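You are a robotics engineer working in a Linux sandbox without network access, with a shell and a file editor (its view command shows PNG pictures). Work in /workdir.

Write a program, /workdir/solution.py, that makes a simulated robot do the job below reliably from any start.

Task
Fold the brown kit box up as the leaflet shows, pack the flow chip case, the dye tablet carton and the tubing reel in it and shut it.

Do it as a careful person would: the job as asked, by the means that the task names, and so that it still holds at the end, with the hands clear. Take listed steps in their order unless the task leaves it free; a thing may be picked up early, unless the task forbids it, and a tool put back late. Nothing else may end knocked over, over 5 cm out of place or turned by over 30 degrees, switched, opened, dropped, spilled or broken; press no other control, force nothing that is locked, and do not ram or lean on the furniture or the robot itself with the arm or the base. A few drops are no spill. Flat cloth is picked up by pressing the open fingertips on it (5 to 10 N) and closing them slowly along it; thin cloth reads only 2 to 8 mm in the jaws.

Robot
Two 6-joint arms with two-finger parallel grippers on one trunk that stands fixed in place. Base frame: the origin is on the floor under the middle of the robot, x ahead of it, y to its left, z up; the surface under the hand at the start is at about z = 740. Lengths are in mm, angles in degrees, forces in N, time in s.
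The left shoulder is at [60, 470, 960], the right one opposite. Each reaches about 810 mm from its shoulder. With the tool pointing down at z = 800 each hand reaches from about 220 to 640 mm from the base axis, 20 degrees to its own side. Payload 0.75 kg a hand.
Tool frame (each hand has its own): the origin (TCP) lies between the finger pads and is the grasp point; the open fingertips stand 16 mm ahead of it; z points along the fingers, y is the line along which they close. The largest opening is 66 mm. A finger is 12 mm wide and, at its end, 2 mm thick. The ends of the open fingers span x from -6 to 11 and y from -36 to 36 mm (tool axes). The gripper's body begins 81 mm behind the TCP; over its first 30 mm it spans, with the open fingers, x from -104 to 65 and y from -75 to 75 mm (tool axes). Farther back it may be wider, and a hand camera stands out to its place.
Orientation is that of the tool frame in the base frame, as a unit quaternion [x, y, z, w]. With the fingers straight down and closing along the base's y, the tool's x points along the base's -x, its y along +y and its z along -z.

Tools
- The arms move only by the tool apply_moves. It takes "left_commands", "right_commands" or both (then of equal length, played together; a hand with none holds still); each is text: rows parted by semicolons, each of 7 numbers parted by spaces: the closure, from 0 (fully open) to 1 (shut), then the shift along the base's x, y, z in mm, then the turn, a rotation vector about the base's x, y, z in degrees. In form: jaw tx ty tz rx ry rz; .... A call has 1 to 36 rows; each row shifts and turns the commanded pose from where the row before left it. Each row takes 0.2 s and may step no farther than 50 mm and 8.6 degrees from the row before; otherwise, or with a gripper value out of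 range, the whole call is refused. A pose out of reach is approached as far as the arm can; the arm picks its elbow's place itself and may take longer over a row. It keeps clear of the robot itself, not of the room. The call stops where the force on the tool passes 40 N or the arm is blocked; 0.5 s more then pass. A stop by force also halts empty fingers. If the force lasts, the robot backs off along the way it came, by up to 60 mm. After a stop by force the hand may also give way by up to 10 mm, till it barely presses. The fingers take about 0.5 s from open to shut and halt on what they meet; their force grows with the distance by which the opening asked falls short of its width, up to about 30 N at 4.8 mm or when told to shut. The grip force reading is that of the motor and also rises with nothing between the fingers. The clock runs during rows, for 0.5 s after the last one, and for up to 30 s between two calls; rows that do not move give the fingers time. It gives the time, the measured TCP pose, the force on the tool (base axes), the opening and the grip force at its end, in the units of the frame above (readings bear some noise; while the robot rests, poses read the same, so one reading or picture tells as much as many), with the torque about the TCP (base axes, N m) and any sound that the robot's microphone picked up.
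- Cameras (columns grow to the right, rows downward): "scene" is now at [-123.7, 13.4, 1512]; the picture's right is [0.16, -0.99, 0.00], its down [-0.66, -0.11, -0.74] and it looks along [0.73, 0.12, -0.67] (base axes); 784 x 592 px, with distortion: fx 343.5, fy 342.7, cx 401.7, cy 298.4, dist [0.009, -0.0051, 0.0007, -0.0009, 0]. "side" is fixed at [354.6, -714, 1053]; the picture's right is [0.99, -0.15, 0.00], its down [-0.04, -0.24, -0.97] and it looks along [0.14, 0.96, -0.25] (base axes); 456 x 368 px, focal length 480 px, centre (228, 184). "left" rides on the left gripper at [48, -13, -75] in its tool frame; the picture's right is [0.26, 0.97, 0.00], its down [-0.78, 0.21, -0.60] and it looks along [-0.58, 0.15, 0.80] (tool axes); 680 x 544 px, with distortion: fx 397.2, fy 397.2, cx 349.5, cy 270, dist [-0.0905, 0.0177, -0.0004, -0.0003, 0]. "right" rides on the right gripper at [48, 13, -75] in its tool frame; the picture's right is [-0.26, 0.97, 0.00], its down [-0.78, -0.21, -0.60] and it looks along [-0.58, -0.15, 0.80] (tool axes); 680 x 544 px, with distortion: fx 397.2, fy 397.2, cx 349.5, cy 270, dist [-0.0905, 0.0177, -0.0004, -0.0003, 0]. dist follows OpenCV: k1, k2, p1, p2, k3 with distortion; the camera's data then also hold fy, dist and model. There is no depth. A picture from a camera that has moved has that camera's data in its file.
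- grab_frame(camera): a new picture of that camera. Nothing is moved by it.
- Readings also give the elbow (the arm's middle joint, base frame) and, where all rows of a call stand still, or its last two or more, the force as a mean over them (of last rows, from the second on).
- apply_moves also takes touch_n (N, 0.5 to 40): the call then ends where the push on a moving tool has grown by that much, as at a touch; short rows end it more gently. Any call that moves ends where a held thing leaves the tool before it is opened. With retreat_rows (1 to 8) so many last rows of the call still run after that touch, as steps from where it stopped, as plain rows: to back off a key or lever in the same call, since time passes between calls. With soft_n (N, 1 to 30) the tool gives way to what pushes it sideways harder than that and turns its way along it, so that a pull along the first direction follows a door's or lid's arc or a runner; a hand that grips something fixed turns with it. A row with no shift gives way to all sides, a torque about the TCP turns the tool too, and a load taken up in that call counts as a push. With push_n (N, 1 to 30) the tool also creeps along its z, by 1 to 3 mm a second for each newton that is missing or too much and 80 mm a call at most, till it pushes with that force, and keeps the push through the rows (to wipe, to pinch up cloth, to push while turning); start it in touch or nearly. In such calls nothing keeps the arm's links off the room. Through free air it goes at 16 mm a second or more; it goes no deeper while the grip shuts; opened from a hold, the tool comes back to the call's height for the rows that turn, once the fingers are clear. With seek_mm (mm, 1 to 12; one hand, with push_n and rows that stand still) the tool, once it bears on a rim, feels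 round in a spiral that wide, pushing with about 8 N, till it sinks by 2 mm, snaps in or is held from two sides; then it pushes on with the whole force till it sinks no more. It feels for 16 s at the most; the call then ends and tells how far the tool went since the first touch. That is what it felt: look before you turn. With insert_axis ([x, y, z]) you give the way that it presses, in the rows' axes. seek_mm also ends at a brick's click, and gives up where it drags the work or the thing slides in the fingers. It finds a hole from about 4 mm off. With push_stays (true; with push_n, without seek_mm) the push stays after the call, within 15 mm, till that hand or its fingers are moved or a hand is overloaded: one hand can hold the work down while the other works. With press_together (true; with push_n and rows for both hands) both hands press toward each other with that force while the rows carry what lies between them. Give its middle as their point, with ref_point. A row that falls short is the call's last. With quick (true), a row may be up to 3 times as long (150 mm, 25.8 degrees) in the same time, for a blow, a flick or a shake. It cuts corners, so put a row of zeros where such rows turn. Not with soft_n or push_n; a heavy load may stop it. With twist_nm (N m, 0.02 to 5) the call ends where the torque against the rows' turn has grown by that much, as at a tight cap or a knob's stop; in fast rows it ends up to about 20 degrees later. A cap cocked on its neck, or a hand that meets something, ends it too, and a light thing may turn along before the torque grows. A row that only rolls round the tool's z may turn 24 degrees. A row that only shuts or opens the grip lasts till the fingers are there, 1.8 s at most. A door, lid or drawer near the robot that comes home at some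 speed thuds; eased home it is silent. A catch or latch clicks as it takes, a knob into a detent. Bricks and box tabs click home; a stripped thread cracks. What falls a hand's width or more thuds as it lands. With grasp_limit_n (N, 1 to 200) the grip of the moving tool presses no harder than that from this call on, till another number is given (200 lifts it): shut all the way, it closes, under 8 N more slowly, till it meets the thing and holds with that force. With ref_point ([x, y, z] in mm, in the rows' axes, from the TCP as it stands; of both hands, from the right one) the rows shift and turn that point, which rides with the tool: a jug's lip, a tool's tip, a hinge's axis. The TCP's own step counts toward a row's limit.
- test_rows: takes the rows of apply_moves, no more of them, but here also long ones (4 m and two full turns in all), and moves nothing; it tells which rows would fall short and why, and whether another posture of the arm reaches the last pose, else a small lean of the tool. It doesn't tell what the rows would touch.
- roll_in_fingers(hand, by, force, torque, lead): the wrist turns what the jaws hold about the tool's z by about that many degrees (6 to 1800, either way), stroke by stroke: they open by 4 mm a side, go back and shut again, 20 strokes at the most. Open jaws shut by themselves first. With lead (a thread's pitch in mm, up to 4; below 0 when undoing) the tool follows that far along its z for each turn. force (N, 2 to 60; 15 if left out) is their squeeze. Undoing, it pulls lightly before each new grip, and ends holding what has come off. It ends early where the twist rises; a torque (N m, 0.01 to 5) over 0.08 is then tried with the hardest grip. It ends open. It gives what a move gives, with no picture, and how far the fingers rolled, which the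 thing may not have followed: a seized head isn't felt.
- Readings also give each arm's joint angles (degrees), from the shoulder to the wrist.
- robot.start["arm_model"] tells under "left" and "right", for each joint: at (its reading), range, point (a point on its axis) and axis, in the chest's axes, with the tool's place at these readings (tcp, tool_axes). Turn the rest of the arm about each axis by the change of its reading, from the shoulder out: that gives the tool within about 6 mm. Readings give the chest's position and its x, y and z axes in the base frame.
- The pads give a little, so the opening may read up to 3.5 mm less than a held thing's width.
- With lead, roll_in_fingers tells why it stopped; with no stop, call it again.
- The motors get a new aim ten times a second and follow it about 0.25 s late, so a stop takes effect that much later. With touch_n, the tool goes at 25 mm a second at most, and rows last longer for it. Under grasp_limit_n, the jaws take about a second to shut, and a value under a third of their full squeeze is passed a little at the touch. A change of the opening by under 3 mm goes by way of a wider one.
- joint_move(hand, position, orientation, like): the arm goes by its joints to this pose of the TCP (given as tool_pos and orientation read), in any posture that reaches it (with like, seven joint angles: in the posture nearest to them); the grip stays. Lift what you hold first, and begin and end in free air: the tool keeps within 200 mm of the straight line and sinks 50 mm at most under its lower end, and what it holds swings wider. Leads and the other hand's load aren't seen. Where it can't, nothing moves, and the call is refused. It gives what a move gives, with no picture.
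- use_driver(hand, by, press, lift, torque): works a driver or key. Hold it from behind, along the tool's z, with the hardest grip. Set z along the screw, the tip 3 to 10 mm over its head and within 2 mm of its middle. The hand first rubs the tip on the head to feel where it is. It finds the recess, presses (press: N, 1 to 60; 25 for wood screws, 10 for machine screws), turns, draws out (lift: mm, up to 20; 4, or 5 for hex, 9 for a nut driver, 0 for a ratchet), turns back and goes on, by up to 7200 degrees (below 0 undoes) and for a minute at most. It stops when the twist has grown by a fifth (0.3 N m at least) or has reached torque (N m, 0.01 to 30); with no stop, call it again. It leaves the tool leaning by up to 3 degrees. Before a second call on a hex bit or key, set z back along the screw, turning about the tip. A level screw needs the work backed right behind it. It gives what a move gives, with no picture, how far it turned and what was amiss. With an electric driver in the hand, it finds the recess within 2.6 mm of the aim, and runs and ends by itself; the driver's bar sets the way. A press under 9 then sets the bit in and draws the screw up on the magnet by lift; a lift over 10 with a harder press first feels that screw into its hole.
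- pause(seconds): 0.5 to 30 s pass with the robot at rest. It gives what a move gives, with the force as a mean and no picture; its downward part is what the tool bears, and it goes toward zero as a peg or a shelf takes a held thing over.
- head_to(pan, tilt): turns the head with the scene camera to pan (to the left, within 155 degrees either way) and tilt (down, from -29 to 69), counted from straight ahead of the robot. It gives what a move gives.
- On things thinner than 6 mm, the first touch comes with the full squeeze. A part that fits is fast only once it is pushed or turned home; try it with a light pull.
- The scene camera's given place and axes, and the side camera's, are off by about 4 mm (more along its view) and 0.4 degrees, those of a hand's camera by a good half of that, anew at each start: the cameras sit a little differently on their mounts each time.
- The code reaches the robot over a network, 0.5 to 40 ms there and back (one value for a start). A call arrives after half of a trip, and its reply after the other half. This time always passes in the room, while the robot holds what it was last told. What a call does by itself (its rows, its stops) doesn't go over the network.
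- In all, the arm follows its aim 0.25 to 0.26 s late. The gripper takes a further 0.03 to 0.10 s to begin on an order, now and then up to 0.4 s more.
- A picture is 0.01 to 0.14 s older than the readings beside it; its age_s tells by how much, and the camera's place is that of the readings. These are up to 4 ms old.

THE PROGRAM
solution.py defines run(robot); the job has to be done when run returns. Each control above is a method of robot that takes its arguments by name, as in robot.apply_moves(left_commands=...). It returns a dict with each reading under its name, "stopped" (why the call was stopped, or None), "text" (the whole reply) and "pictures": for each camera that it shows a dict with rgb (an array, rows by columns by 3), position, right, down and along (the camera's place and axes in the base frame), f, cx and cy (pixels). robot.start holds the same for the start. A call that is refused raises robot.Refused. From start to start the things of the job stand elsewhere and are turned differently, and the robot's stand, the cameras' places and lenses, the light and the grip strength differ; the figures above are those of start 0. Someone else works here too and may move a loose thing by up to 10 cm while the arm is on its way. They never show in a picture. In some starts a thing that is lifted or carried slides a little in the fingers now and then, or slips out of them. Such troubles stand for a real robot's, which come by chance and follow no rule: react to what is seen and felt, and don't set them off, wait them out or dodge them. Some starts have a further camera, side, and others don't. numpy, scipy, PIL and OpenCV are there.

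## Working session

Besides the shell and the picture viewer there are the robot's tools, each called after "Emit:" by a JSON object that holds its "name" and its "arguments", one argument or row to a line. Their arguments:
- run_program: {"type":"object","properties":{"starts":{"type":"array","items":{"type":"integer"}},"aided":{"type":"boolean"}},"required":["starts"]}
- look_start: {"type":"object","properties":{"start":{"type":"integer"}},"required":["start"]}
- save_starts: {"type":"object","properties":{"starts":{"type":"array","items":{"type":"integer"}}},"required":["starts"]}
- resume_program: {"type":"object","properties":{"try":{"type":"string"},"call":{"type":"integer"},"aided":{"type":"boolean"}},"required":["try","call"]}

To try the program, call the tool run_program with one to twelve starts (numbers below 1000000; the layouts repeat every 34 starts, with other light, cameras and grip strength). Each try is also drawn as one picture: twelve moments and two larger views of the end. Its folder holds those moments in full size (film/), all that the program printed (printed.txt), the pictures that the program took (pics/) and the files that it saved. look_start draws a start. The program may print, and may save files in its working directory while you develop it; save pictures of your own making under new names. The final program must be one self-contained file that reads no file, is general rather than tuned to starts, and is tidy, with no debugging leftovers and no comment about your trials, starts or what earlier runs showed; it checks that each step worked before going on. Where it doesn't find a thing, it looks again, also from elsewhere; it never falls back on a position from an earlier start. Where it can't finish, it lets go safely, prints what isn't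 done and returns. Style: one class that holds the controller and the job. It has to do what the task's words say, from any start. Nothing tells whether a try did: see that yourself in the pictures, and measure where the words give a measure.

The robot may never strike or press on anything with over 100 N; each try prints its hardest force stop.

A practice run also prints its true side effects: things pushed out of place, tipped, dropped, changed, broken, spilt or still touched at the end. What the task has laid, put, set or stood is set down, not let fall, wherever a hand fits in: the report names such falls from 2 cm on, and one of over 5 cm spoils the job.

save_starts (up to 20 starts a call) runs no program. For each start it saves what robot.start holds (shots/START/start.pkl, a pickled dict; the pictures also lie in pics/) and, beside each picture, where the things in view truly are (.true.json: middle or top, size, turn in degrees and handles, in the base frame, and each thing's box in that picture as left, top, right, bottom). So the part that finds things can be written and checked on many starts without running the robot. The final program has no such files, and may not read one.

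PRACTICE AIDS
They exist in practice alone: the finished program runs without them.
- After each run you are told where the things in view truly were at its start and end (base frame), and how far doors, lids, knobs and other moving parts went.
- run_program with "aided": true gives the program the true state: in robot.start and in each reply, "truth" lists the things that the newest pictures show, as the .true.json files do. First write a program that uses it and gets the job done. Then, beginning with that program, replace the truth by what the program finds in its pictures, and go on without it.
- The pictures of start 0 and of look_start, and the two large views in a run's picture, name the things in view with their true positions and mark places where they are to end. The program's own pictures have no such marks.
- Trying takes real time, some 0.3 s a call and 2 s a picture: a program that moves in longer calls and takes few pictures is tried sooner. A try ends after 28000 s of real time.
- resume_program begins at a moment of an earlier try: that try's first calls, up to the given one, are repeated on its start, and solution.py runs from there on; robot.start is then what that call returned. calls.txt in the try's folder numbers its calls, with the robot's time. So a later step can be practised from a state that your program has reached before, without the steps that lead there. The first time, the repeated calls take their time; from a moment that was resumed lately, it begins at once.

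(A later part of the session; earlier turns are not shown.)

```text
truly, parts that move: brown kit box inner wall turns from 90 (shut) to 0 (open) degrees: -0 at the start, -0 to 109.4 on the way, 100 at the end; brown kit box wall top turns from 90 (shut) to 0 (open) degrees: -0 at the start, -0 to 94.1 on the way, 79.1 at the end; brown kit box front wall turns from 90 (shut) to 0 (open) degrees: -0 at the start, -0.1 to 91.8 on the way, 89.6 at the end; brown kit box right back ear turns from 90 (shut) to 0 (open) degrees: 0 at the start, -16.6 to 152.7 on the way, 89.8 at the end; brown kit box right front ear turns from 90 (shut) to 0 (open) degrees: -0 at the start, -16.7 to 153.7 on the way, 89.6 at the end; brown kit box right side turns from 90 (shut) to 0 (open) degrees: -0 at the start, -0 to 142.2 on the way, 89.7 at the end; brown kit box right lid wing turns from 90 (shut) to 0 (open) degrees: 0 at the start, 0 to 156.1 on the way, 92.1 at the end; brown kit box left front ear turns from 90 (shut) to 0 (open) degrees: -0 at the start, -12.3 to 149.7 on the way, 89.6 at the end
Setback: the flow chip case is not in the fingers
The box is folded, packed and shut.

start 118: the program ran to its end; ended at 1863 s after 812 calls; force stops 0; side effects: none; picture: runs/066_start118/film.png
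truly, at the start (base frame, mm): brown kit box middle [348.0, 130.0, 741.0], turned 154.0 degrees; flow chip case middle [569.0, 272.0, 749.0], turned -50.0 degrees; brown kit box inside top [347.0, 129.0, 743.0], turned 154.0 degrees; dye tablet carton middle [346.0, 414.0, 749.0], turned 8.0 degrees; tubing reel middle [565.0, -316.0, 749.0], turned -107.0 degrees; brown kit box inner wall middle [418.0, 274.0, 741.0], turned to -0.0 degrees (shut 90.0, open 0.0); brown kit box wall top middle [405.0, 248.0, 741.0], turned to -0.0 degrees (shut 90.0, open 0.0); brown kit box front wall middle [393.0, 222.0, 741.0], turned to -0.0 degrees (shut 90.0, open 0.0); brown kit box right front ear middle [297.0, 269.0, 741.0], turned to -0.0 degrees (shut 90.0, open 0.0); brown kit box left front ear middle [489.0, 176.0, 741.0], turned to -0.0 degrees (shut 90.0, open 0.0); brown kit box right side middle [252.0, 177.0, 741.0], turned to -0.0 degrees (shut 90.0, open 0.0); brown kit box lid middle [261.0, -49.0, 741.0], turned to -0.0 degrees (shut 90.0, open 0.0); brown kit box back wall middle [303.0, 38.0, 741.0], turned to -0.0 degrees (shut 90.0, open 0.0); brown kit box left lid wing middle [346.0, -94.0, 741.0], turned to 0.0 degrees (shut 90.0, open 0.0); brown kit box left side middle [444.0, 83.0, 741.0], turned to -0.0 degrees (shut 90.0, open 0.0); brown kit box left back ear middle [400.0, -8.0, 741.0], turned to 0.0 degrees (shut 90.0, open 0.0)
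truly, at the end (base frame, mm): brown kit box middle [382.0, 34.0, 741.0], turned -178.0 degrees; flow chip case middle [349.0, 40.0, 752.0], turned 92.0 degrees; brown kit box inside top [382.0, 32.0, 743.0], turned -178.0 degrees; dye tablet carton middle [411.0, 60.0, 752.0], turned -175.0 degrees; tubing reel middle [411.0, -1.0, 752.0], turned -105.0 degrees; brown kit box wall top middle [379.0, 107.0, 793.0], turned to 80.1 degrees (shut 90.0, open 0.0); brown kit box front wall middle [379.0, 111.0, 767.0], turned to 89.5 degrees (shut 90.0, open 0.0); brown kit box right front ear middle [327.0, 105.0, 767.0], turned to 89.6 degrees (shut 90.0, open 0.0); brown kit box inner wall middle [379.0, 104.0, 769.0], turned to 99.0 degrees (shut 90.0, open 0.0); brown kit box lid flap middle [379.0, 99.0, 765.0], turned to 84.8 degrees (shut 90.0, open 0.0); brown kit box left front ear middle [431.0, 109.0, 767.0], turned to 89.6 degrees (shut 90.0, open 0.0); brown kit box lid middle [382.0, 27.0, 789.0], turned to 94.9 degrees (shut 90.0, open 0.0); brown kit box right back ear middle [331.0, -41.0, 767.0], turned to 89.5 degrees (shut 90.0, open 0.0); brown kit box back wall middle [385.0, -44.0, 767.0], turned to 87.7 degrees (shut 90.0, open 0.0); brown kit box right side middle [300.0, 31.0, 767.0], turned to 89.7 degrees (shut 90.0, open 0.0); brown kit box right lid wing middle [305.0, 26.0, 770.0], turned to 91.4 degrees (shut 90.0, open 0.0)
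truly, parts that move: brown kit box inner wall turns from 90 (shut) to 0 (open) degrees: -0 at the start, -0 to 109.8 on the way, 99 at the end; brown kit box wall top turns from 90 (shut) to 0 (open) degrees: -0 at the start, -0.1 to 96.8 on the way, 80.1 at the end; brown kit box front wall turns from 90 (shut) to 0 (open) degrees: -0 at the start, -0.2 to 92 on the way, 89.5 at the end; brown kit box right front ear turns from 90 (shut) to 0 (open) degrees: -0 at the start, -18.5 to 150.2 on the way, 89.6 at the end; brown kit box left front ear turns from 90 (shut) to 0 (open) degrees: -0 at the start, -10.3 to 151.7 on the way, 89.6 at the end; brown kit box right side turns from 90 (shut) to 0 (open) degrees: -0 at the start, -0 to 142.8 on the way, 89.7 at the end; brown kit box lid turns from 90 (shut) to 0 (open) degrees: -0 at the start, -0 to 94.9 on the way, 94.9 at the end; brown kit box back wall turns from 90 (shut) to 0 (open) degrees: -0 at the start, -2.6 to 88.2 on the way, 87.7 at the end
The box is folded, packed and shut.

start 119: the program ran to its end; ended at 1717 s after 734 calls; force stops 0; side effects: none; picture: runs/066_start119/film.png
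truly, at the start (base frame, mm): brown kit box middle [399.0, 62.0, 741.0], turned -166.0 degrees; flow chip case middle [298.0, 317.0, 749.0], turned -8.0 degrees; brown kit box inside top [399.0, 60.0, 743.0], turned -166.0 degrees; dye tablet carton middle [571.0, 390.0, 749.0], turned -29.0 degrees; tubing reel middle [479.0, -303.0, 749.0], turned 74.0 degrees; brown kit box right back ear middle [320.0, -64.0, 741.0], turned to 0.0 degrees (shut 90.0, open 0.0); brown kit box right lid wing middle [355.0, -159.0, 741.0], turned to 0.0 degrees (shut 90.0, open 0.0); brown kit box back wall middle [424.0, -38.0, 741.0], turned to -0.0 degrees (shut 90.0, open 0.0); brown kit box lid middle [448.0, -132.0, 741.0], turned to 0.0 degrees (shut 90.0, open 0.0); brown kit box right side middle [295.0, 35.0, 741.0], turned to -0.0 degrees (shut 90.0, open 0.0); brown kit box left front ear middle [477.0, 187.0, 741.0], turned to -0.0 degrees (shut 90.0, open 0.0); brown kit box inner wall middle [359.0, 216.0, 741.0], turned to -0.0 degrees (shut 90.0, open 0.0); brown kit box wall top middle [366.0, 189.0, 741.0], turned to -0.0 degrees (shut 90.0, open 0.0); brown kit box lid flap middle [471.0, -221.0, 741.0], turned to 0.0 degrees (shut 90.0, open 0.0); brown kit box front wall middle [373.0, 161.0, 741.0], turned to -0.0 degrees (shut 90.0, open 0.0); brown kit box left lid wing middle [542.0, -111.0, 741.0], turned to 0.0 degrees (shut 90.0, open 0.0)
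truly, at the end (base frame, mm): brown kit box middle [395.0, 14.0, 741.0], turned -173.0 degrees; flow chip case middle [363.0, 15.0, 752.0], turned -83.0 degrees; brown kit box inside top [395.0, 12.0, 743.0], turned -173.0 degrees; dye tablet carton middle [423.0, 44.0, 752.0], turned 8.0 degrees; tubing reel middle [427.0, -20.0, 752.0], turned -31.0 degrees; brown kit box wall top middle [386.0, 87.0, 793.0], turned to 81.3 degrees (shut 90.0, open 0.0); brown kit box front wall middle [385.0, 90.0, 767.0], turned to 89.5 degrees (shut 90.0, open 0.0); brown kit box right front ear middle [334.0, 80.0, 767.0], turned to 89.6 degrees (shut 90.0, open 0.0); brown kit box inner wall middle [386.0, 83.0, 768.0], turned to 97.8 degrees (shut 90.0, open 0.0); brown kit box left front ear middle [438.0, 93.0, 767.0], turned to 89.6 degrees (shut 90.0, open 0.0); brown kit box lid flap middle [387.0, 78.0, 765.0], turned to 84.8 degrees (shut 90.0, open 0.0); brown kit box right back ear middle [351.0, -65.0, 767.0], turned to 89.8 degrees (shut 90.0, open 0.0); brown kit box back wall middle [404.0, -63.0, 767.0], turned to 87.7 degrees (shut 90.0, open 0.0); brown kit box left back ear middle [456.0, -53.0, 767.0], turned to 89.8 degrees (shut 90.0, open 0.0); brown kit box lid middle [395.0, 7.0, 789.0], turned to 94.9 degrees (shut 90.0, open 0.0); brown kit box right side middle [314.0, 4.0, 767.0], turned to 89.7 degrees (shut 90.0, open 0.0)
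truly, parts that move: brown kit box right back ear turns from 90 (shut) to 0 (open) degrees: 0 at the start, -13.1 to 157.4 on the way, 89.8 at the end; brown kit box right lid wing turns from 90 (shut) to 0 (open) degrees: 0 at the start, 0 to 154.8 on the way, 91.2 at the end; brown kit box back wall turns from 90 (shut) to 0 (open) degrees: -0 at the start, -2.8 to 90.6 on the way, 87.7 at the end; brown kit box lid turns from 90 (shut) to 0 (open) degrees: 0 at the start, 0 to 94.9 on the way, 94.9 at the end; brown kit box right side turns from 90 (shut) to 0 (open) degrees: -0 at the start, -0 to 140.9 on the way, 89.7 at the end; brown kit box left front ear turns from 90 (shut) to 0 (open) degrees: -0 at the start, -13.7 to 150.1 on the way, 89.6 at the end; brown kit box inner wall turns from 90 (shut) to 0 (open) degrees: -0 at the start, -0 to 99.2 on the way, 97.8 at the end; brown kit box wall top turns from 90 (shut) to 0 (open) degrees: -0 at the start, -0 to 95.3 on the way, 81.3 at the end
The box is folded, packed and shut.

start 120: the program ran to its end; ended at 1878 s after 835 calls; force stops 0; side effects: none; picture: runs/066_start120/film.png
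truly, at the start (base frame, mm): brown kit box middle [370.0, -55.0, 741.0], turned -156.0 degrees; flow chip case middle [583.0, 93.0, 749.0], turned -33.0 degrees; brown kit box inside top [371.0, -57.0, 743.0], turned -156.0 degrees; dye tablet carton middle [578.0, 195.0, 749.0], turned -177.0 degrees; tubing reel middle [324.0, -356.0, 749.0], turned -58.0 degrees; brown kit box inner wall middle [304.0, 90.0, 741.0], turned to -0.0 degrees (shut 90.0, open 0.0); brown kit box wall top middle [316.0, 64.0, 741.0], turned to -0.0 degrees (shut 90.0, open 0.0); brown kit box front wall middle [328.0, 38.0, 741.0], turned to -0.0 degrees (shut 90.0, open 0.0); brown kit box right back ear middle [315.0, -192.0, 741.0], turned to 0.0 degrees (shut 90.0, open 0.0); brown kit box right side middle [272.0, -100.0, 741.0], turned to -0.0 degrees (shut 90.0, open 0.0); brown kit box right front ear middle [230.0, -6.0, 741.0], turned to -0.0 degrees (shut 90.0, open 0.0); brown kit box back wall middle [412.0, -149.0, 741.0], turned to -0.0 degrees (shut 90.0, open 0.0); brown kit box right lid wing middle [366.0, -280.0, 741.0], turned to 0.0 degrees (shut 90.0, open 0.0); brown kit box left front ear middle [425.0, 82.0, 741.0], turned to -0.0 degrees (shut 90.0, open 0.0); brown kit box lid middle [452.0, -237.0, 741.0], turned to 0.0 degrees (shut 90.0, open 0.0); brown kit box left side middle [468.0, -11.0, 741.0], turned to -0.0 degrees (shut 90.0, open 0.0)
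truly, at the end (base frame, mm): brown kit box middle [384.0, 58.0, 741.0], turned 177.0 degrees; flow chip case middle [353.0, 65.0, 752.0], turned -93.0 degrees; brown kit box inside top [384.0, 56.0, 743.0], turned 177.0 degrees; dye tablet carton middle [416.0, 77.0, 752.0], turned 177.0 degrees; tubing reel middle [408.0, 23.0, 752.0], turned 99.0 degrees; brown kit box wall top middle [387.0, 131.0, 793.0], turned to 80.6 degrees (shut 90.0, open 0.0); brown kit box right front ear middle [335.0, 134.0, 767.0], turned to 89.6 degrees (shut 90.0, open 0.0); brown kit box front wall middle [388.0, 134.0, 767.0], turned to 89.5 degrees (shut 90.0, open 0.0); brown kit box inner wall middle [387.0, 127.0, 768.0], turned to 98.5 degrees (shut 90.0, open 0.0); brown kit box lid flap middle [387.0, 123.0, 765.0], turned to 84.8 degrees (shut 90.0, open 0.0); brown kit box left front ear middle [440.0, 128.0, 767.0], turned to 89.6 degrees (shut 90.0, open 0.0); brown kit box lid middle [384.0, 51.0, 789.0], turned to 94.9 degrees (shut 90.0, open 0.0); brown kit box right side middle [302.0, 62.0, 767.0], turned to 89.7 degrees (shut 90.0, open 0.0); brown kit box right lid wing middle [307.0, 57.0, 770.0], turned to 92.1 degrees (shut 90.0, open 0.0); brown kit box left side middle [465.0, 54.0, 767.0], turned to 89.8 degrees (shut 90.0, open 0.0); brown kit box left lid wing middle [460.0, 49.0, 770.0], turned to 92.2 degrees (shut 90.0, open 0.0)
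truly, parts that move: brown kit box inner wall turns from 90 (shut) to 0 (open) degrees: -0 at the start, -0 to 100.8 on the way, 98.5 at the end; brown kit box wall top turns from 90 (shut) to 0 (open) degrees: -0 at the start, -0.1 to 96.8 on the way, 80.6 at the end; brown kit box front wall turns from 90 (shut) to 0 (open) degrees: -0 at the start, -0.3 to 91.9 on the way, 89.5 at the end; brown kit box right back ear turns from 90 (shut) to 0 (open) degrees: 0 at the start, -21.4 to 153.7 on the way, 89.5 at the end; brown kit box right side turns from 90 (shut) to 0 (open) degrees: -0 at the start, -0 to 143.9 on the way, 89.7 at the end; brown kit box right front ear turns from 90 (shut) to 0 (open) degrees: -0 at the start, -21.4 to 147.7 on the way, 89.6 at the end; brown kit box back wall turns from 90 (shut) to 0 (open) degrees: -0 at the start, -3.5 to 90.5 on the way, 87.7 at the end; brown kit box right lid wing turns from 90 (shut) to 0 (open) degrees: 0 at the start, -0.1 to 155.3 on the way, 92.1 at the end
The box is folded, packed and shut.

start 121: the program ran to its end; ended at 1750 s after 753 calls; force stops 0; side effects: none; picture: runs/066_start121/film.png
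truly, at the start (base frame, mm): brown kit box middle [353.0, 159.0, 741.0], turned -173.0 degrees; flow chip case middle [486.0, 393.0, 749.0], turned 51.0 degrees; brown kit box inside top [353.0, 158.0, 743.0], turned -173.0 degrees; dye tablet carton middle [382.0, 411.0, 749.0], turned -80.0 degrees; tubing reel middle [514.0, -248.0, 749.0], turned 7.0 degrees; brown kit box right back ear middle [260.0, 45.0, 741.0], turned to 0.0 degrees (shut 90.0, open 0.0); brown kit box right lid wing middle [283.0, -54.0, 741.0], turned to 0.0 degrees (shut 90.0, open 0.0); brown kit box back wall middle [366.0, 58.0, 741.0], turned to -0.0 degrees (shut 90.0, open 0.0); brown kit box lid middle [378.0, -38.0, 741.0], turned to 0.0 degrees (shut 90.0, open 0.0); brown kit box right side middle [247.0, 146.0, 741.0], turned to -0.0 degrees (shut 90.0, open 0.0); brown kit box lid flap middle [390.0, -130.0, 741.0], turned to 0.0 degrees (shut 90.0, open 0.0); brown kit box left back ear middle [472.0, 72.0, 741.0], turned to 0.0 degrees (shut 90.0, open 0.0); brown kit box left lid wing middle [475.0, -29.0, 741.0], turned to 0.0 degrees (shut 90.0, open 0.0); brown kit box inner wall middle [332.0, 318.0, 741.0], turned to -0.0 degrees (shut 90.0, open 0.0); brown kit box left front ear middle [446.0, 275.0, 741.0], turned to -0.0 degrees (shut 90.0, open 0.0); brown kit box wall top middle [336.0, 290.0, 741.0], turned to -0.0 degrees (shut 90.0, open 0.0)
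truly, at the end (base frame, mm): brown kit box middle [383.0, 64.0, 741.0], turned -180.0 degrees; flow chip case middle [351.0, 69.0, 752.0], turned -90.0 degrees; brown kit box inside top [383.0, 62.0, 743.0], turned -180.0 degrees; dye tablet carton middle [411.0, 85.0, 752.0], turned 1.0 degrees; tubing reel middle [410.0, 29.0, 752.0], turned 176.0 degrees; brown kit box wall top middle [383.0, 137.0, 793.0], turned to 80.6 degrees (shut 90.0, open 0.0); brown kit box right front ear middle [331.0, 137.0, 767.0], turned to 89.6 degrees (shut 90.0, open 0.0); brown kit box front wall middle [383.0, 141.0, 767.0], turned to 89.5 degrees (shut 90.0, open 0.0); brown kit box inner wall middle [383.0, 134.0, 768.0], turned to 98.5 degrees (shut 90.0, open 0.0); brown kit box lid flap middle [383.0, 129.0, 765.0], turned to 84.8 degrees (shut 90.0, open 0.0); brown kit box left front ear middle [435.0, 137.0, 767.0], turned to 89.6 degrees (shut 90.0, open 0.0); brown kit box lid middle [383.0, 57.0, 789.0], turned to 94.9 degrees (shut 90.0, open 0.0); brown kit box right side middle [302.0, 64.0, 767.0], turned to 89.7 degrees (shut 90.0, open 0.0); brown kit box right lid wing middle [307.0, 59.0, 770.0], turned to 93.1 degrees (shut 90.0, open 0.0); brown kit box left side middle [465.0, 64.0, 767.0], turned to 89.7 degrees (shut 90.0, open 0.0); brown kit box left lid wing middle [459.0, 59.0, 770.0], turned to 92.5 degrees (shut 90.0, open 0.0)
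truly, parts that move: brown kit box right back ear turns from 90 (shut) to 0 (open) degrees: 0 at the start, -22.5 to 159.8 on the way, 89.8 at the end; brown kit box right lid wing turns from 90 (shut) to 0 (open) degrees: 0 at the start, 0 to 157.2 on the way, 93.1 at the end; brown kit box back wall turns from 90 (shut) to 0 (open) degrees: -0 at the start, -3.4 to 90.6 on the way, 87.7 at the end; brown kit box lid turns from 90 (shut) to 0 (open) degrees: 0 at the start, 0 to 94.9 on the way, 94.9 at the end; brown kit box right side turns from 90 (shut) to 0 (open) degrees: -0 at the start, -0 to 144.3 on the way, 89.7 at the end; brown kit box lid flap turns from 90 (shut) to 0 (open) degrees: 0 at the start, 0 to 113.3 on the way, 84.8 at the end; brown kit box left back ear turns from 90 (shut) to 0 (open) degrees: 0 at the start, -13.1 to 158 on the way, 89.8 at the end; brown kit box left lid wing turns from 90 (shut) to 0 (open) degrees: 0 at the start, 0 to 156.5 on the way, 92.5 at the end
The box is folded, packed and shut.

start 122: the program ran to its end; ended at 1680 s after 752 calls; force stops 0; side effects: none; picture: runs/066_start122/film.png
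truly, at the start (base frame, mm): brown kit box middle [430.0, 89.0, 741.0], turned -177.0 degrees; flow chip case middle [652.0, 282.0, 749.0], turned 77.0 degrees; brown kit box inside top [430.0, 87.0, 743.0], turned -177.0 degrees; dye tablet carton middle [567.0, 323.0, 749.0], turned 111.0 degrees; tubing reel middle [606.0, -294.0, 749.0], turned 89.0 degrees; brown kit box right lid wing middle [343.0, -118.0, 741.0], turned to 0.0 degrees (shut 90.0, open 0.0); brown kit box right back ear middle [327.0, -18.0, 741.0], turned to 0.0 degrees (shut 90.0, open 0.0); brown kit box lid middle [439.0, -110.0, 741.0], turned to 0.0 degrees (shut 90.0, open 0.0); brown kit box back wall middle [434.0, -13.0, 741.0], turned to -0.0 degrees (shut 90.0, open 0.0); brown kit box lid flap middle [443.0, -203.0, 741.0], turned to 0.0 degrees (shut 90.0, open 0.0); brown kit box right front ear middle [318.0, 186.0, 741.0], turned to -0.0 degrees (shut 90.0, open 0.0); brown kit box inner wall middle [423.0, 248.0, 741.0], turned to -0.0 degrees (shut 90.0, open 0.0); brown kit box wall top middle [424.0, 220.0, 741.0], turned to -0.0 degrees (shut 90.0, open 0.0); brown kit box front wall middle [425.0, 191.0, 741.0], turned to -0.0 degrees (shut 90.0, open 0.0); brown kit box right side middle [323.0, 84.0, 741.0], turned to -0.0 degrees (shut 90.0, open 0.0); brown kit box left lid wing middle [535.0, -109.0, 741.0], turned to 0.0 degrees (shut 90.0, open 0.0)
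truly, at the end (base frame, mm): brown kit box middle [406.0, 19.0, 741.0], turned -179.0 degrees; flow chip case middle [372.0, 25.0, 752.0], turned -89.0 degrees; brown kit box inside top [406.0, 17.0, 743.0], turned -179.0 degrees; dye tablet carton middle [433.0, 42.0, 752.0], turned -180.0 degrees; tubing reel middle [435.0, -14.0, 752.0], turned 16.0 degrees; brown kit box wall top middle [404.0, 93.0, 793.0], turned to 81.5 degrees (shut 90.0, open 0.0); brown kit box right front ear middle [352.0, 91.0, 767.0], turned to 89.6 degrees (shut 90.0, open 0.0); brown kit box front wall middle [404.0, 96.0, 767.0], turned to 89.5 degrees (shut 90.0, open 0.0); brown kit box inner wall middle [404.0, 89.0, 768.0], turned to 97.7 degrees (shut 90.0, open 0.0); brown kit box lid flap middle [404.0, 84.0, 765.0], turned to 84.8 degrees (shut 90.0, open 0.0); brown kit box left front ear middle [457.0, 94.0, 767.0], turned to 89.6 degrees (shut 90.0, open 0.0); brown kit box right back ear middle [354.0, -55.0, 767.0], turned to 89.8 degrees (shut 90.0, open 0.0); brown kit box back wall middle [407.0, -59.0, 767.0], turned to 87.7 degrees (shut 90.0, open 0.0); brown kit box left back ear middle [460.0, -53.0, 767.0], turned to 89.5 degrees (shut 90.0, open 0.0); brown kit box lid middle [406.0, 12.0, 789.0], turned to 94.9 degrees (shut 90.0, open 0.0); brown kit box right side middle [324.0, 17.0, 767.0], turned to 89.7 degrees (shut 90.0, open 0.0)
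truly, parts that move: brown kit box right lid wing turns from 90 (shut) to 0 (open) degrees: 0 at the start, -0.2 to 150.9 on the way, 89.1 at the end; brown kit box right back ear turns from 90 (shut) to 0 (open) degrees: 0 at the start, -23.4 to 155.9 on the way, 89.8 at the end; brown kit box lid turns from 90 (shut) to 0 (open) degrees: 0 at the start, 0 to 94.9 on the way, 94.9 at the end; brown kit box back wall turns from 90 (shut) to 0 (open) degrees: -0 at the start, -3.1 to 90.5 on the way, 87.7 at the end; brown kit box lid flap turns from 90 (shut) to 0 (open) degrees: 0 at the start, 0 to 113.2 on the way, 84.8 at the end; brown kit box right front ear turns from 90 (shut) to 0 (open) degrees: -0 at the start, -23.5 to 150.3 on the way, 89.6 at the end; brown kit box inner wall turns from 90 (shut) to 0 (open) degrees: -0 at the start, -0 to 100.1 on the way, 97.7 at the end; brown kit box wall top turns from 90 (shut) to 0 (open) degrees: -0 at the start, -0.1 to 97.1 on the way, 81.5 at the end
The box is folded, packed and shut.

start 123: the program ran to its end; ended at 1973 s after 808 calls; force stops 0; side effects: none; picture: runs/066_start123/film.png
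truly, at the start (base frame, mm): brown kit box middle [341.0, 31.0, 741.0], turned -171.0 degrees; flow chip case middle [463.0, 383.0, 749.0], turned -80.0 degrees; brown kit box inside top [341.0, 30.0, 743.0], turned -171.0 degrees; dye tablet carton middle [534.0, 221.0, 749.0], turned -45.0 degrees; tubing reel middle [384.0, -342.0, 749.0], turned 160.0 degrees; brown kit box inner wall middle [316.0, 189.0, 741.0], turned to -0.0 degrees (shut 90.0, open 0.0); brown kit box left front ear middle [431.0, 149.0, 741.0], turned to -0.0 degrees (shut 90.0, open 0.0); brown kit box wall top middle [320.0, 161.0, 741.0], turned to -0.0 degrees (shut 90.0, open 0.0); brown kit box right back ear middle [251.0, -86.0, 741.0], turned to 0.0 degrees (shut 90.0, open 0.0); brown kit box back wall middle [357.0, -70.0, 741.0], turned to -0.0 degrees (shut 90.0, open 0.0); brown kit box front wall middle [325.0, 132.0, 741.0], turned to -0.0 degrees (shut 90.0, open 0.0); brown kit box right side middle [235.0, 15.0, 741.0], turned to -0.0 degrees (shut 90.0, open 0.0); brown kit box right lid wing middle [278.0, -184.0, 741.0], turned to 0.0 degrees (shut 90.0, open 0.0); brown kit box lid middle [372.0, -165.0, 741.0], turned to 0.0 degrees (shut 90.0, open 0.0); brown kit box left back ear middle [463.0, -52.0, 741.0], turned to 0.0 degrees (shut 90.0, open 0.0); brown kit box left side middle [447.0, 48.0, 741.0], turned to -0.0 degrees (shut 90.0, open 0.0)
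truly, at the end (base frame, mm): brown kit box middle [362.0, 75.0, 741.0], turned 177.0 degrees; flow chip case middle [331.0, 82.0, 752.0], turned 86.0 degrees; brown kit box inside top [362.0, 73.0, 743.0], turned 177.0 degrees; dye tablet carton middle [394.0, 96.0, 752.0], turned 177.0 degrees; tubing reel middle [386.0, 37.0, 752.0], turned -161.0 degrees; brown kit box wall top middle [366.0, 148.0, 793.0], turned to 78.9 degrees (shut 90.0, open 0.0); brown kit box front wall middle [366.0, 151.0, 767.0], turned to 89.6 degrees (shut 90.0, open 0.0); brown kit box right front ear middle [313.0, 151.0, 767.0], turned to 89.6 degrees (shut 90.0, open 0.0); brown kit box inner wall middle [365.0, 144.0, 769.0], turned to 100.1 degrees (shut 90.0, open 0.0); brown kit box lid flap middle [365.0, 140.0, 765.0], turned to 84.9 degrees (shut 90.0, open 0.0); brown kit box left front ear middle [418.0, 145.0, 767.0], turned to 89.6 degrees (shut 90.0, open 0.0); brown kit box lid middle [362.0, 68.0, 789.0], turned to 94.9 degrees (shut 90.0, open 0.0); brown kit box right side middle [280.0, 79.0, 767.0], turned to 89.7 degrees (shut 90.0, open 0.0); brown kit box right lid wing middle [286.0, 74.0, 770.0], turned to 93.2 degrees (shut 90.0, open 0.0); brown kit box left side middle [443.0, 71.0, 767.0], turned to 89.7 degrees (shut 90.0, open 0.0); brown kit box left lid wing middle [438.0, 66.0, 770.0], turned to 93.0 degrees (shut 90.0, open 0.0)
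truly, parts that move: brown kit box inner wall turns from 90 (shut) to 0 (open) degrees: -0 at the start, -0 to 100.5 on the way, 100.1 at the end; brown kit box left front ear turns from 90 (shut) to 0 (open) degrees: -0 at the start, -14.5 to 152.8 on the way, 89.6 at the end; brown kit box wall top turns from 90 (shut) to 0 (open) degrees: -0 at the start, -0.1 to 92.1 on the way, 78.9 at the end; brown kit box right back ear turns from 90 (shut) to 0 (open) degrees: 0 at the start, -27.9 to 161.2 on the way, 89.8 at the end; brown kit box back wall turns from 90 (shut) to 0 (open) degrees: -0 at the start, -2.5 to 90.5 on the way, 87.7 at the end; brown kit box front wall turns from 90 (shut) to 0 (open) degrees: -0 at the start, -0 to 91.1 on the way, 89.6 at the end; brown kit box right side turns from 90 (shut) to 0 (open) degrees: -0 at the start, -0 to 146.3 on the way, 89.7 at the end; brown kit box right lid wing turns from 90 (shut) to 0 (open) degrees: 0 at the start, -0.1 to 157.8 on the way, 93.2 at the end
Setback: the fingers have come down on the dye tablet carton
The box is folded, packed and shut.

start 124: the program ran to its end; ended at 1842 s after 809 calls; force stops 0; side effects: none; picture: runs/066_start124/film.png
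truly, at the start (base frame, mm): brown kit box middle [483.0, 0.0, 741.0], turned 176.0 degrees; flow chip case middle [544.0, 278.0, 749.0], turned -97.0 degrees; brown kit box inside top [482.0, -2.0, 743.0], turned 176.0 degrees; dye tablet carton middle [445.0, 287.0, 749.0], turned 174.0 degrees; tubing reel middle [461.0, -384.0, 749.0], turned 54.0 degrees; brown kit box right back ear middle [368.0, -94.0, 741.0], turned to 0.0 degrees (shut 90.0, open 0.0); brown kit box right lid wing middle [371.0, -195.0, 741.0], turned to 0.0 degrees (shut 90.0, open 0.0); brown kit box right front ear middle [384.0, 110.0, 741.0], turned to -0.0 degrees (shut 90.0, open 0.0); brown kit box right side middle [376.0, 8.0, 741.0], turned to -0.0 degrees (shut 90.0, open 0.0); brown kit box back wall middle [475.0, -102.0, 741.0], turned to -0.0 degrees (shut 90.0, open 0.0); brown kit box inner wall middle [495.0, 159.0, 741.0], turned to -0.0 degrees (shut 90.0, open 0.0); brown kit box lid middle [467.0, -199.0, 741.0], turned to 0.0 degrees (shut 90.0, open 0.0); brown kit box wall top middle [493.0, 130.0, 741.0], turned to -0.0 degrees (shut 90.0, open 0.0); brown kit box front wall middle [490.0, 102.0, 741.0], turned to -0.0 degrees (shut 90.0, open 0.0); brown kit box lid flap middle [460.0, -291.0, 741.0], turned to 0.0 degrees (shut 90.0, open 0.0); brown kit box left back ear middle [582.0, -110.0, 741.0], turned to 0.0 degrees (shut 90.0, open 0.0)
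truly, at the end (base frame, mm): brown kit box middle [382.0, 53.0, 741.0], turned -180.0 degrees; flow chip case middle [350.0, 60.0, 752.0], turned 91.0 degrees; brown kit box inside top [382.0, 52.0, 743.0], turned -180.0 degrees; dye tablet carton middle [409.0, 75.0, 752.0], turned 0.0 degrees; tubing reel middle [408.0, 16.0, 752.0], turned 60.0 degrees; brown kit box wall top middle [382.0, 127.0, 793.0], turned to 81.2 degrees (shut 90.0, open 0.0); brown kit box right front ear middle [329.0, 126.0, 767.0], turned to 89.6 degrees (shut 90.0, open 0.0); brown kit box front wall middle [382.0, 130.0, 767.0], turned to 89.5 degrees (shut 90.0, open 0.0); brown kit box inner wall middle [382.0, 123.0, 768.0], turned to 97.9 degrees (shut 90.0, open 0.0); brown kit box lid flap middle [382.0, 118.0, 765.0], turned to 84.8 degrees (shut 90.0, open 0.0); brown kit box left front ear middle [434.0, 127.0, 767.0], turned to 89.6 degrees (shut 90.0, open 0.0); brown kit box lid middle [382.0, 46.0, 789.0], turned to 94.9 degrees (shut 90.0, open 0.0); brown kit box right side middle [301.0, 53.0, 767.0], turned to 89.7 degrees (shut 90.0, open 0.0); brown kit box right lid wing middle [305.0, 48.0, 770.0], turned to 89.6 degrees (shut 90.0, open 0.0); brown kit box back wall middle [383.0, -24.0, 767.0], turned to 87.7 degrees (shut 90.0, open 0.0); brown kit box right back ear middle [330.0, -20.0, 767.0], turned to 89.7 degrees (shut 90.0, open 0.0)
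truly, parts that move: brown kit box right back ear turns from 90 (shut) to 0 (open) degrees: 0 at the start, -13.8 to 156.9 on the way, 89.7 at the end; brown kit box right lid wing turns from 90 (shut) to 0 (open) degrees: 0 at the start, -0.6 to 152.4 on the way, 89.6 at the end; brown kit box right front ear turns from 90 (shut) to 0 (open) degrees: -0 at the start, -13.8 to 149.2 on the way, 89.6 at the end; brown kit box right side turns from 90 (shut) to 0 (open) degrees: -0 at the start, -0 to 141.3 on the way, 89.7 at the end; brown kit box back wall turns from 90 (shut) to 0 (open) degrees: -0 at the start, -2.5 to 90.1 on the way, 87.7 at the end; brown kit box inner wall turns from 90 (shut) to 0 (open) degrees: -0 at the start, -0 to 100.3 on the way, 97.9 at the end; brown kit box lid turns from 90 (shut) to 0 (open) degrees: 0 at the start, 0 to 95 on the way, 94.9 at the end; brown kit box wall top turns from 90 (shut) to 0 (open) degrees: -0 at the start, -0.1 to 96.4 on the way, 81.2 at the end
The box is folded, packed and shut.

start 125: the program ran to its end; ended at 1813 s after 790 calls; force stops 0; side effects: none; picture: runs/066_start125/film.png
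truly, at the start (base frame, mm): brown kit box middle [448.0, 13.0, 741.0], turned -166.0 degrees; flow chip case middle [445.0, 295.0, 749.0], turned -45.0 degrees; brown kit box inside top [448.0, 12.0, 743.0], turned -166.0 degrees; dye tablet carton middle [338.0, 274.0, 749.0], turned 4.0 degrees; tubing reel middle [369.0, -320.0, 749.0], turned -80.0 degrees; brown kit box inner wall middle [409.0, 168.0, 741.0], turned to -0.0 degrees (shut 90.0, open 0.0); brown kit box wall top middle [416.0, 141.0, 741.0], turned to -0.0 degrees (shut 90.0, open 0.0); brown kit box front wall middle [423.0, 113.0, 741.0], turned to -0.0 degrees (shut 90.0, open 0.0); brown kit box right front ear middle [319.0, 87.0, 741.0], turned to -0.0 degrees (shut 90.0, open 0.0); brown kit box right side middle [344.0, -13.0, 741.0], turned to -0.0 degrees (shut 90.0, open 0.0); brown kit box right back ear middle [369.0, -111.0, 741.0], turned to 0.0 degrees (shut 90.0, open 0.0); brown kit box left front ear middle [527.0, 139.0, 741.0], turned to -0.0 degrees (shut 90.0, open 0.0); brown kit box back wall middle [473.0, -86.0, 741.0], turned to -0.0 degrees (shut 90.0, open 0.0); brown kit box right lid wing middle [404.0, -207.0, 741.0], turned to 0.0 degrees (shut 90.0, open 0.0); brown kit box left side middle [552.0, 39.0, 741.0], turned to -0.0 degrees (shut 90.0, open 0.0); brown kit box lid middle [496.0, -180.0, 741.0], turned to 0.0 degrees (shut 90.0, open 0.0)
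truly, at the end (base frame, mm): brown kit box middle [381.0, 47.0, 741.0], turned -174.0 degrees; flow chip case middle [352.0, 47.0, 752.0], turned 95.0 degrees; brown kit box inside top [382.0, 45.0, 743.0], turned -174.0 degrees; dye tablet carton middle [413.0, 70.0, 752.0], turned -175.0 degrees; tubing reel middle [413.0, 14.0, 752.0], turned 148.0 degrees; brown kit box wall top middle [374.0, 120.0, 793.0], turned to 81.7 degrees (shut 90.0, open 0.0); brown kit box front wall middle [374.0, 123.0, 767.0], turned to 89.5 degrees (shut 90.0, open 0.0); brown kit box right front ear middle [322.0, 115.0, 767.0], turned to 89.6 degrees (shut 90.0, open 0.0); brown kit box inner wall middle [375.0, 116.0, 768.0], turned to 97.4 degrees (shut 90.0, open 0.0); brown kit box left front ear middle [426.0, 125.0, 767.0], turned to 89.6 degrees (shut 90.0, open 0.0); brown kit box lid flap middle [375.0, 112.0, 765.0], turned to 84.8 degrees (shut 90.0, open 0.0); brown kit box lid middle [382.0, 40.0, 789.0], turned to 94.9 degrees (shut 90.0, open 0.0); brown kit box right back ear middle [336.0, -31.0, 767.0], turned to 89.6 degrees (shut 90.0, open 0.0); brown kit box back wall middle [389.0, -30.0, 767.0], turned to 87.7 degrees (shut 90.0, open 0.0); brown kit box right side middle [300.0, 39.0, 767.0], turned to 89.7 degrees (shut 90.0, open 0.0); brown kit box right lid wing middle [306.0, 35.0, 770.0], turned to 92.9 degrees (shut 90.0, open 0.0)
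truly, parts that move: brown kit box inner wall turns from 90 (shut) to 0 (open) degrees: -0 at the start, -0 to 102.6 on the way, 97.4 at the end; brown kit box wall top turns from 90 (shut) to 0 (open) degrees: -0 at the start, -0 to 96.9 on the way, 81.7 at the end; brown kit box front wall turns from 90 (shut) to 0 (open) degrees: -0 at the start, -0.1 to 91.9 on the way, 89.5 at the end; brown kit box right front ear turns from 90 (shut) to 0 (open) degrees: -0 at the start, -24.3 to 153 on the way, 89.6 at the end; brown kit box right side turns from 90 (shut) to 0 (open) degrees: -0 at the start, -0 to 145 on the way, 89.7 at the end; brown kit box right back ear turns from 90 (shut) to 0 (open) degrees: 0 at the start, -24.3 to 156.6 on the way, 89.6 at the end; brown kit box left front ear turns from 90 (shut) to 0 (open) degrees: -0 at the start, -9.4 to 150.6 on the way, 89.6 at the end; brown kit box back wall turns from 90 (shut) to 0 (open) degrees: -0 at the start, -3.4 to 90.5 on the way, 87.7 at the end
The box is folded, packed and shut.

start 106: the program ran to its end; ended at 1983 s after 827 calls; force stops 0; side effects: none; picture: runs/066_start106/film.png
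truly, at the start (base frame, mm): brown kit box middle [340.0, 18.0, 741.0], turned 19.0 degrees; flow chip case middle [450.0, 328.0, 749.0], turned -151.0 degrees; brown kit box inside top [340.0, 19.0, 743.0], turned 19.0 degrees; dye tablet carton middle [303.0, 400.0, 749.0], turned -50.0 degrees; tubing reel middle [484.0, -228.0, 749.0], turned -80.0 degrees; brown kit box left front ear middle [272.0, -114.0, 741.0], turned to -0.0 degrees (shut 90.0, open 0.0); brown kit box left side middle [239.0, -17.0, 741.0], turned to 0.0 degrees (shut 90.0, open 0.0); brown kit box front wall middle [373.0, -79.0, 741.0], turned to -0.0 degrees (shut 90.0, open 0.0); brown kit box wall top middle [383.0, -106.0, 741.0], turned to -0.0 degrees (shut 90.0, open 0.0); brown kit box inner wall middle [392.0, -133.0, 741.0], turned to -0.0 degrees (shut 90.0, open 0.0); brown kit box left back ear middle [206.0, 79.0, 741.0], turned to 0.0 degrees (shut 90.0, open 0.0); brown kit box back wall middle [307.0, 114.0, 741.0], turned to -0.0 degrees (shut 90.0, open 0.0); brown kit box right lid wing middle [366.0, 240.0, 741.0], turned to 0.0 degrees (shut 90.0, open 0.0); brown kit box right front ear middle [475.0, -45.0, 741.0], turned to -0.0 degrees (shut 90.0, open 0.0); brown kit box right side middle [442.0, 52.0, 741.0], turned to -0.0 degrees (shut 90.0, open 0.0); brown kit box lid flap middle [246.0, 294.0, 741.0], turned to 0.0 degrees (shut 90.0, open 0.0)
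truly, at the end (base frame, mm): brown kit box middle [364.0, -20.0, 741.0], turned -1.0 degrees; flow chip case middle [327.0, 9.0, 752.0], turned -93.0 degrees; brown kit box inside top [365.0, -18.0, 743.0], turned -1.0 degrees; dye tablet carton middle [395.0, -41.0, 752.0], turned -1.0 degrees; tubing reel middle [395.0, 15.0, 752.0], turned -83.0 degrees; brown kit box wall top middle [363.0, -93.0, 793.0], turned to 80.8 degrees (shut 90.0, open 0.0); brown kit box front wall middle [363.0, -97.0, 767.0], turned to 89.5 degrees (shut 90.0, open 0.0); brown kit box left front ear middle [310.0, -92.0, 767.0], turned to 89.6 degrees (shut 90.0, open 0.0); brown kit box inner wall middle [363.0, -90.0, 768.0], turned to 98.3 degrees (shut 90.0, open 0.0); brown kit box right front ear middle [415.0, -95.0, 767.0], turned to 89.6 degrees (shut 90.0, open 0.0); brown kit box lid flap middle [363.0, -85.0, 765.0], turned to 85.4 degrees (shut 90.0, open 0.0); brown kit box back wall middle [366.0, 57.0, 767.0], turned to 88.2 degrees (shut 90.0, open 0.0); brown kit box left back ear middle [313.0, 55.0, 767.0], turned to 89.5 degrees (shut 90.0, open 0.0); brown kit box right back ear middle [419.0, 50.0, 767.0], turned to 94.0 degrees (shut 90.0, open 0.0); brown kit box lid middle [365.0, -13.0, 789.0], turned to 94.4 degrees (shut 90.0, open 0.0); brown kit box left side middle [283.0, -18.0, 767.0], turned to 89.7 degrees (shut 90.0, open 0.0)
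truly, parts that move: brown kit box left front ear turns from 90 (shut) to 0 (open) degrees: -0 at the start, -24.1 to 151.6 on the way, 89.6 at the end; brown kit box left side turns from 90 (shut) to 0 (open) degrees: 0 at the start, 0 to 144.9 on the way, 89.7 at the end; brown kit box front wall turns from 90 (shut) to 0 (open) degrees: -0 at the start, -0.2 to 91.8 on the way, 89.5 at the end; brown kit box wall top turns from 90 (shut) to 0 (open) degrees: -0 at the start, -0.1 to 97 on the way, 80.8 at the end; brown kit box inner wall turns from 90 (shut) to 0 (open) degrees: -0 at the start, -0 to 110.3 on the way, 98.3 at the end; brown kit box left back ear turns from 90 (shut) to 0 (open) degrees: 0 at the start, -24 to 161.1 on the way, 89.5 at the end; brown kit box back wall turns from 90 (shut) to 0 (open) degrees: -0 at the start, -3.6 to 90.5 on the way, 88.2 at the end; brown kit box right lid wing turns from 90 (shut) to 0 (open) degrees: 0 at the start, 0 to 160.2 on the way, 94.9 at the end
The box is folded, packed and shut.
```

```bash
cd /workdir && cmp solution.py old/solution_1705.py && echo same && ls runs | grep '^066' && ls runs/066_start115 && ls runs/066_start115/film
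```

```text
same
066_start106
066_start115
066_start116
066_start117
066_start118
066_start119
066_start120
066_start121
066_start122
066_start123
066_start124
066_start125
calls.txt
film
film.png
pics
printed.txt
solution.py
00_0s.png
01_187s.png
02_491s.png
03_815s.png
04_962s.png
05_1101s.png
06_1210s.png
07_1327s.png
08_1398s.png
09_1584s.png
10_1700s.png
11_1794s.png
```

```bash
cd /workdir && for d in runs/066_*; do echo "== $d"; cat $d/printed.txt | tail -8; done
```

```text
== runs/066_start106
The box is folded, packed and shut.
== runs/066_start115
Setback: the tubing reel is not in the fingers
The box is folded, packed and shut.
== runs/066_start116
The box is folded, packed and shut.
== runs/066_start117
Setback: the flow chip case is not in the fingers
The box is folded, packed and shut.
== runs/066_start118
The box is folded, packed and shut.
== runs/066_start119
The box is folded, packed and shut.
== runs/066_start120
The box is folded, packed and shut.
== runs/066_start121
The box is folded, packed and shut.
== runs/066_start122
The box is folded, packed and shut.
== runs/066_start123
Setback: the fingers have come down on the dye tablet carton
The box is folded, packed and shut.
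== runs/066_start124
The box is folded, packed and shut.
== runs/066_start125
The box is folded, packed and shut.
```

View /workdir/runs/066_start106/film.png

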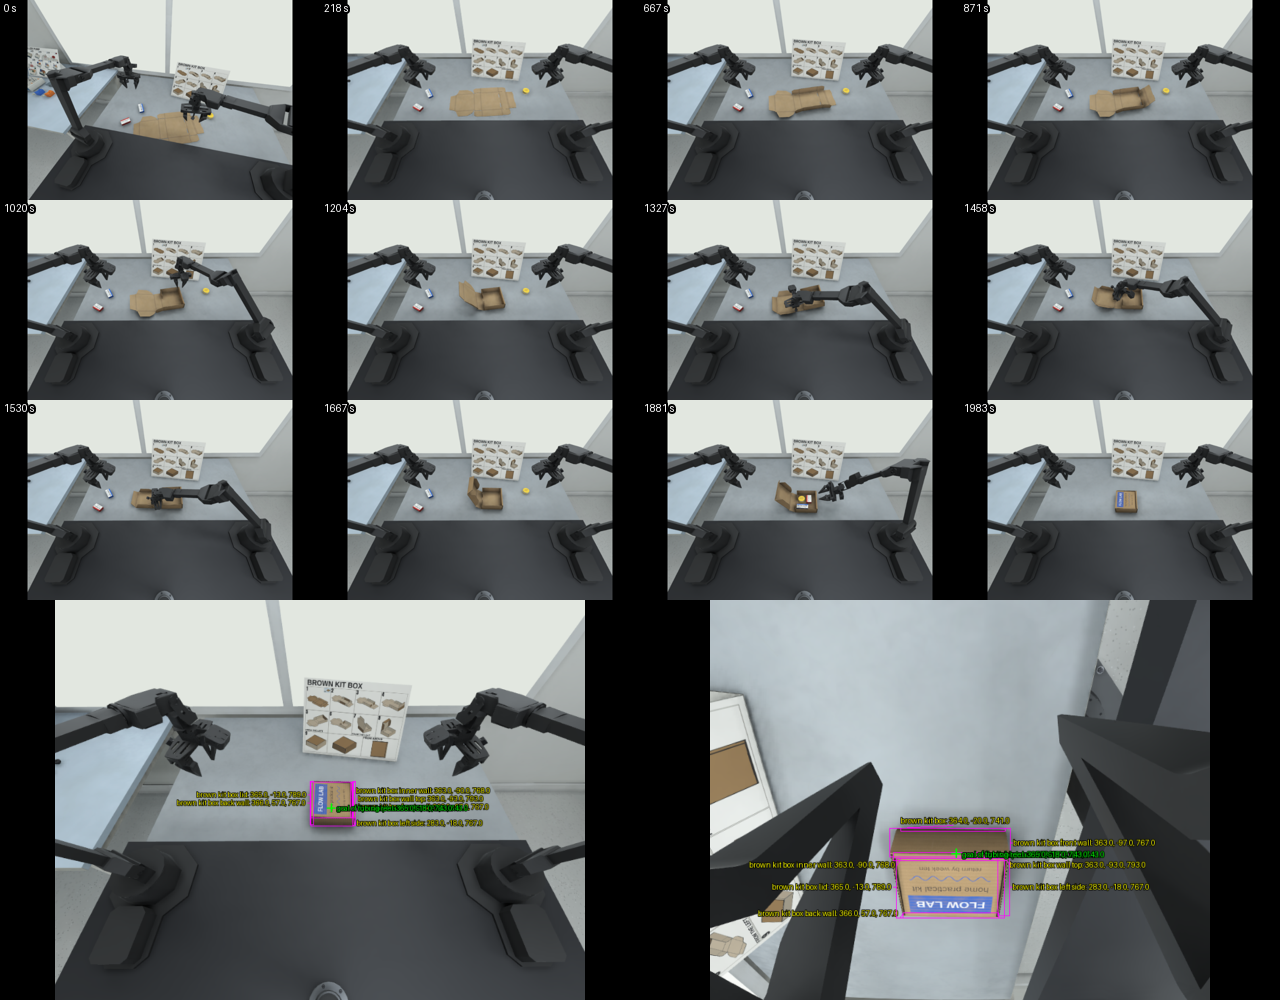

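```bash
cd /workdir && python3 - <<'E'
from PIL import Image
import glob
for f in sorted(glob.glob('runs/066_*/film.png')): print(f, Image.open(f).size)
E
cat mont.py
```

```text
runs/066_start106/film.png (1280, 1000)
runs/066_start115/film.png (1280, 1000)
runs/066_start116/film.png (1280, 1000)
runs/066_start117/film.png (1280, 1000)
runs/066_start118/film.png (1280, 1000)
runs/066_start119/film.png (1280, 1000)
runs/066_start120/film.png (1280, 1000)
runs/066_start121/film.png (1280, 1000)
runs/066_start122/film.png (1280, 1000)
runs/066_start123/film.png (1280, 1000)
runs/066_start124/film.png (1280, 1000)
runs/066_start125/film.png (1280, 1000)
import sys
from PIL import Image
# mont.py out cols scale files[:x0,y0,x1,y1][@rot]
out,cols,sc=sys.argv[1],int(sys.argv[2]),float(sys.argv[3])
ims=[]
for f in sys.argv[4:]:
    rot=0
    if '@' in f: f,r=f.split('@'); rot=int(r)
    c=None
    if ':' in f: f,c=f.split(':'); c=tuple(map(int,c.split(',')))
    im=Image.open(f).convert('RGB')
    if c: im=im.crop(c)
    if rot: im=im.rotate(rot,expand=True)
    ims.append(im.resize((int(im.width*sc),int(im.height*sc)),Image.LANCZOS))
w=max(i.width for i in ims);h=max(i.height for i in ims)
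W=Image.new('RGB',(w*cols,h*((len(ims)+cols-1)//cols)))
for i,im in enumerate(ims): W.paste(im,(w*(i%cols),h*(i//cols)))
W.save(out)
```

```bash
cd /workdir && python3 mont.py /tmp/ends66.png 4 0.75 $(for d in runs/066_*; do echo $d/film.png:700,600,1220,1000; done)
```

```text
(no output)
```

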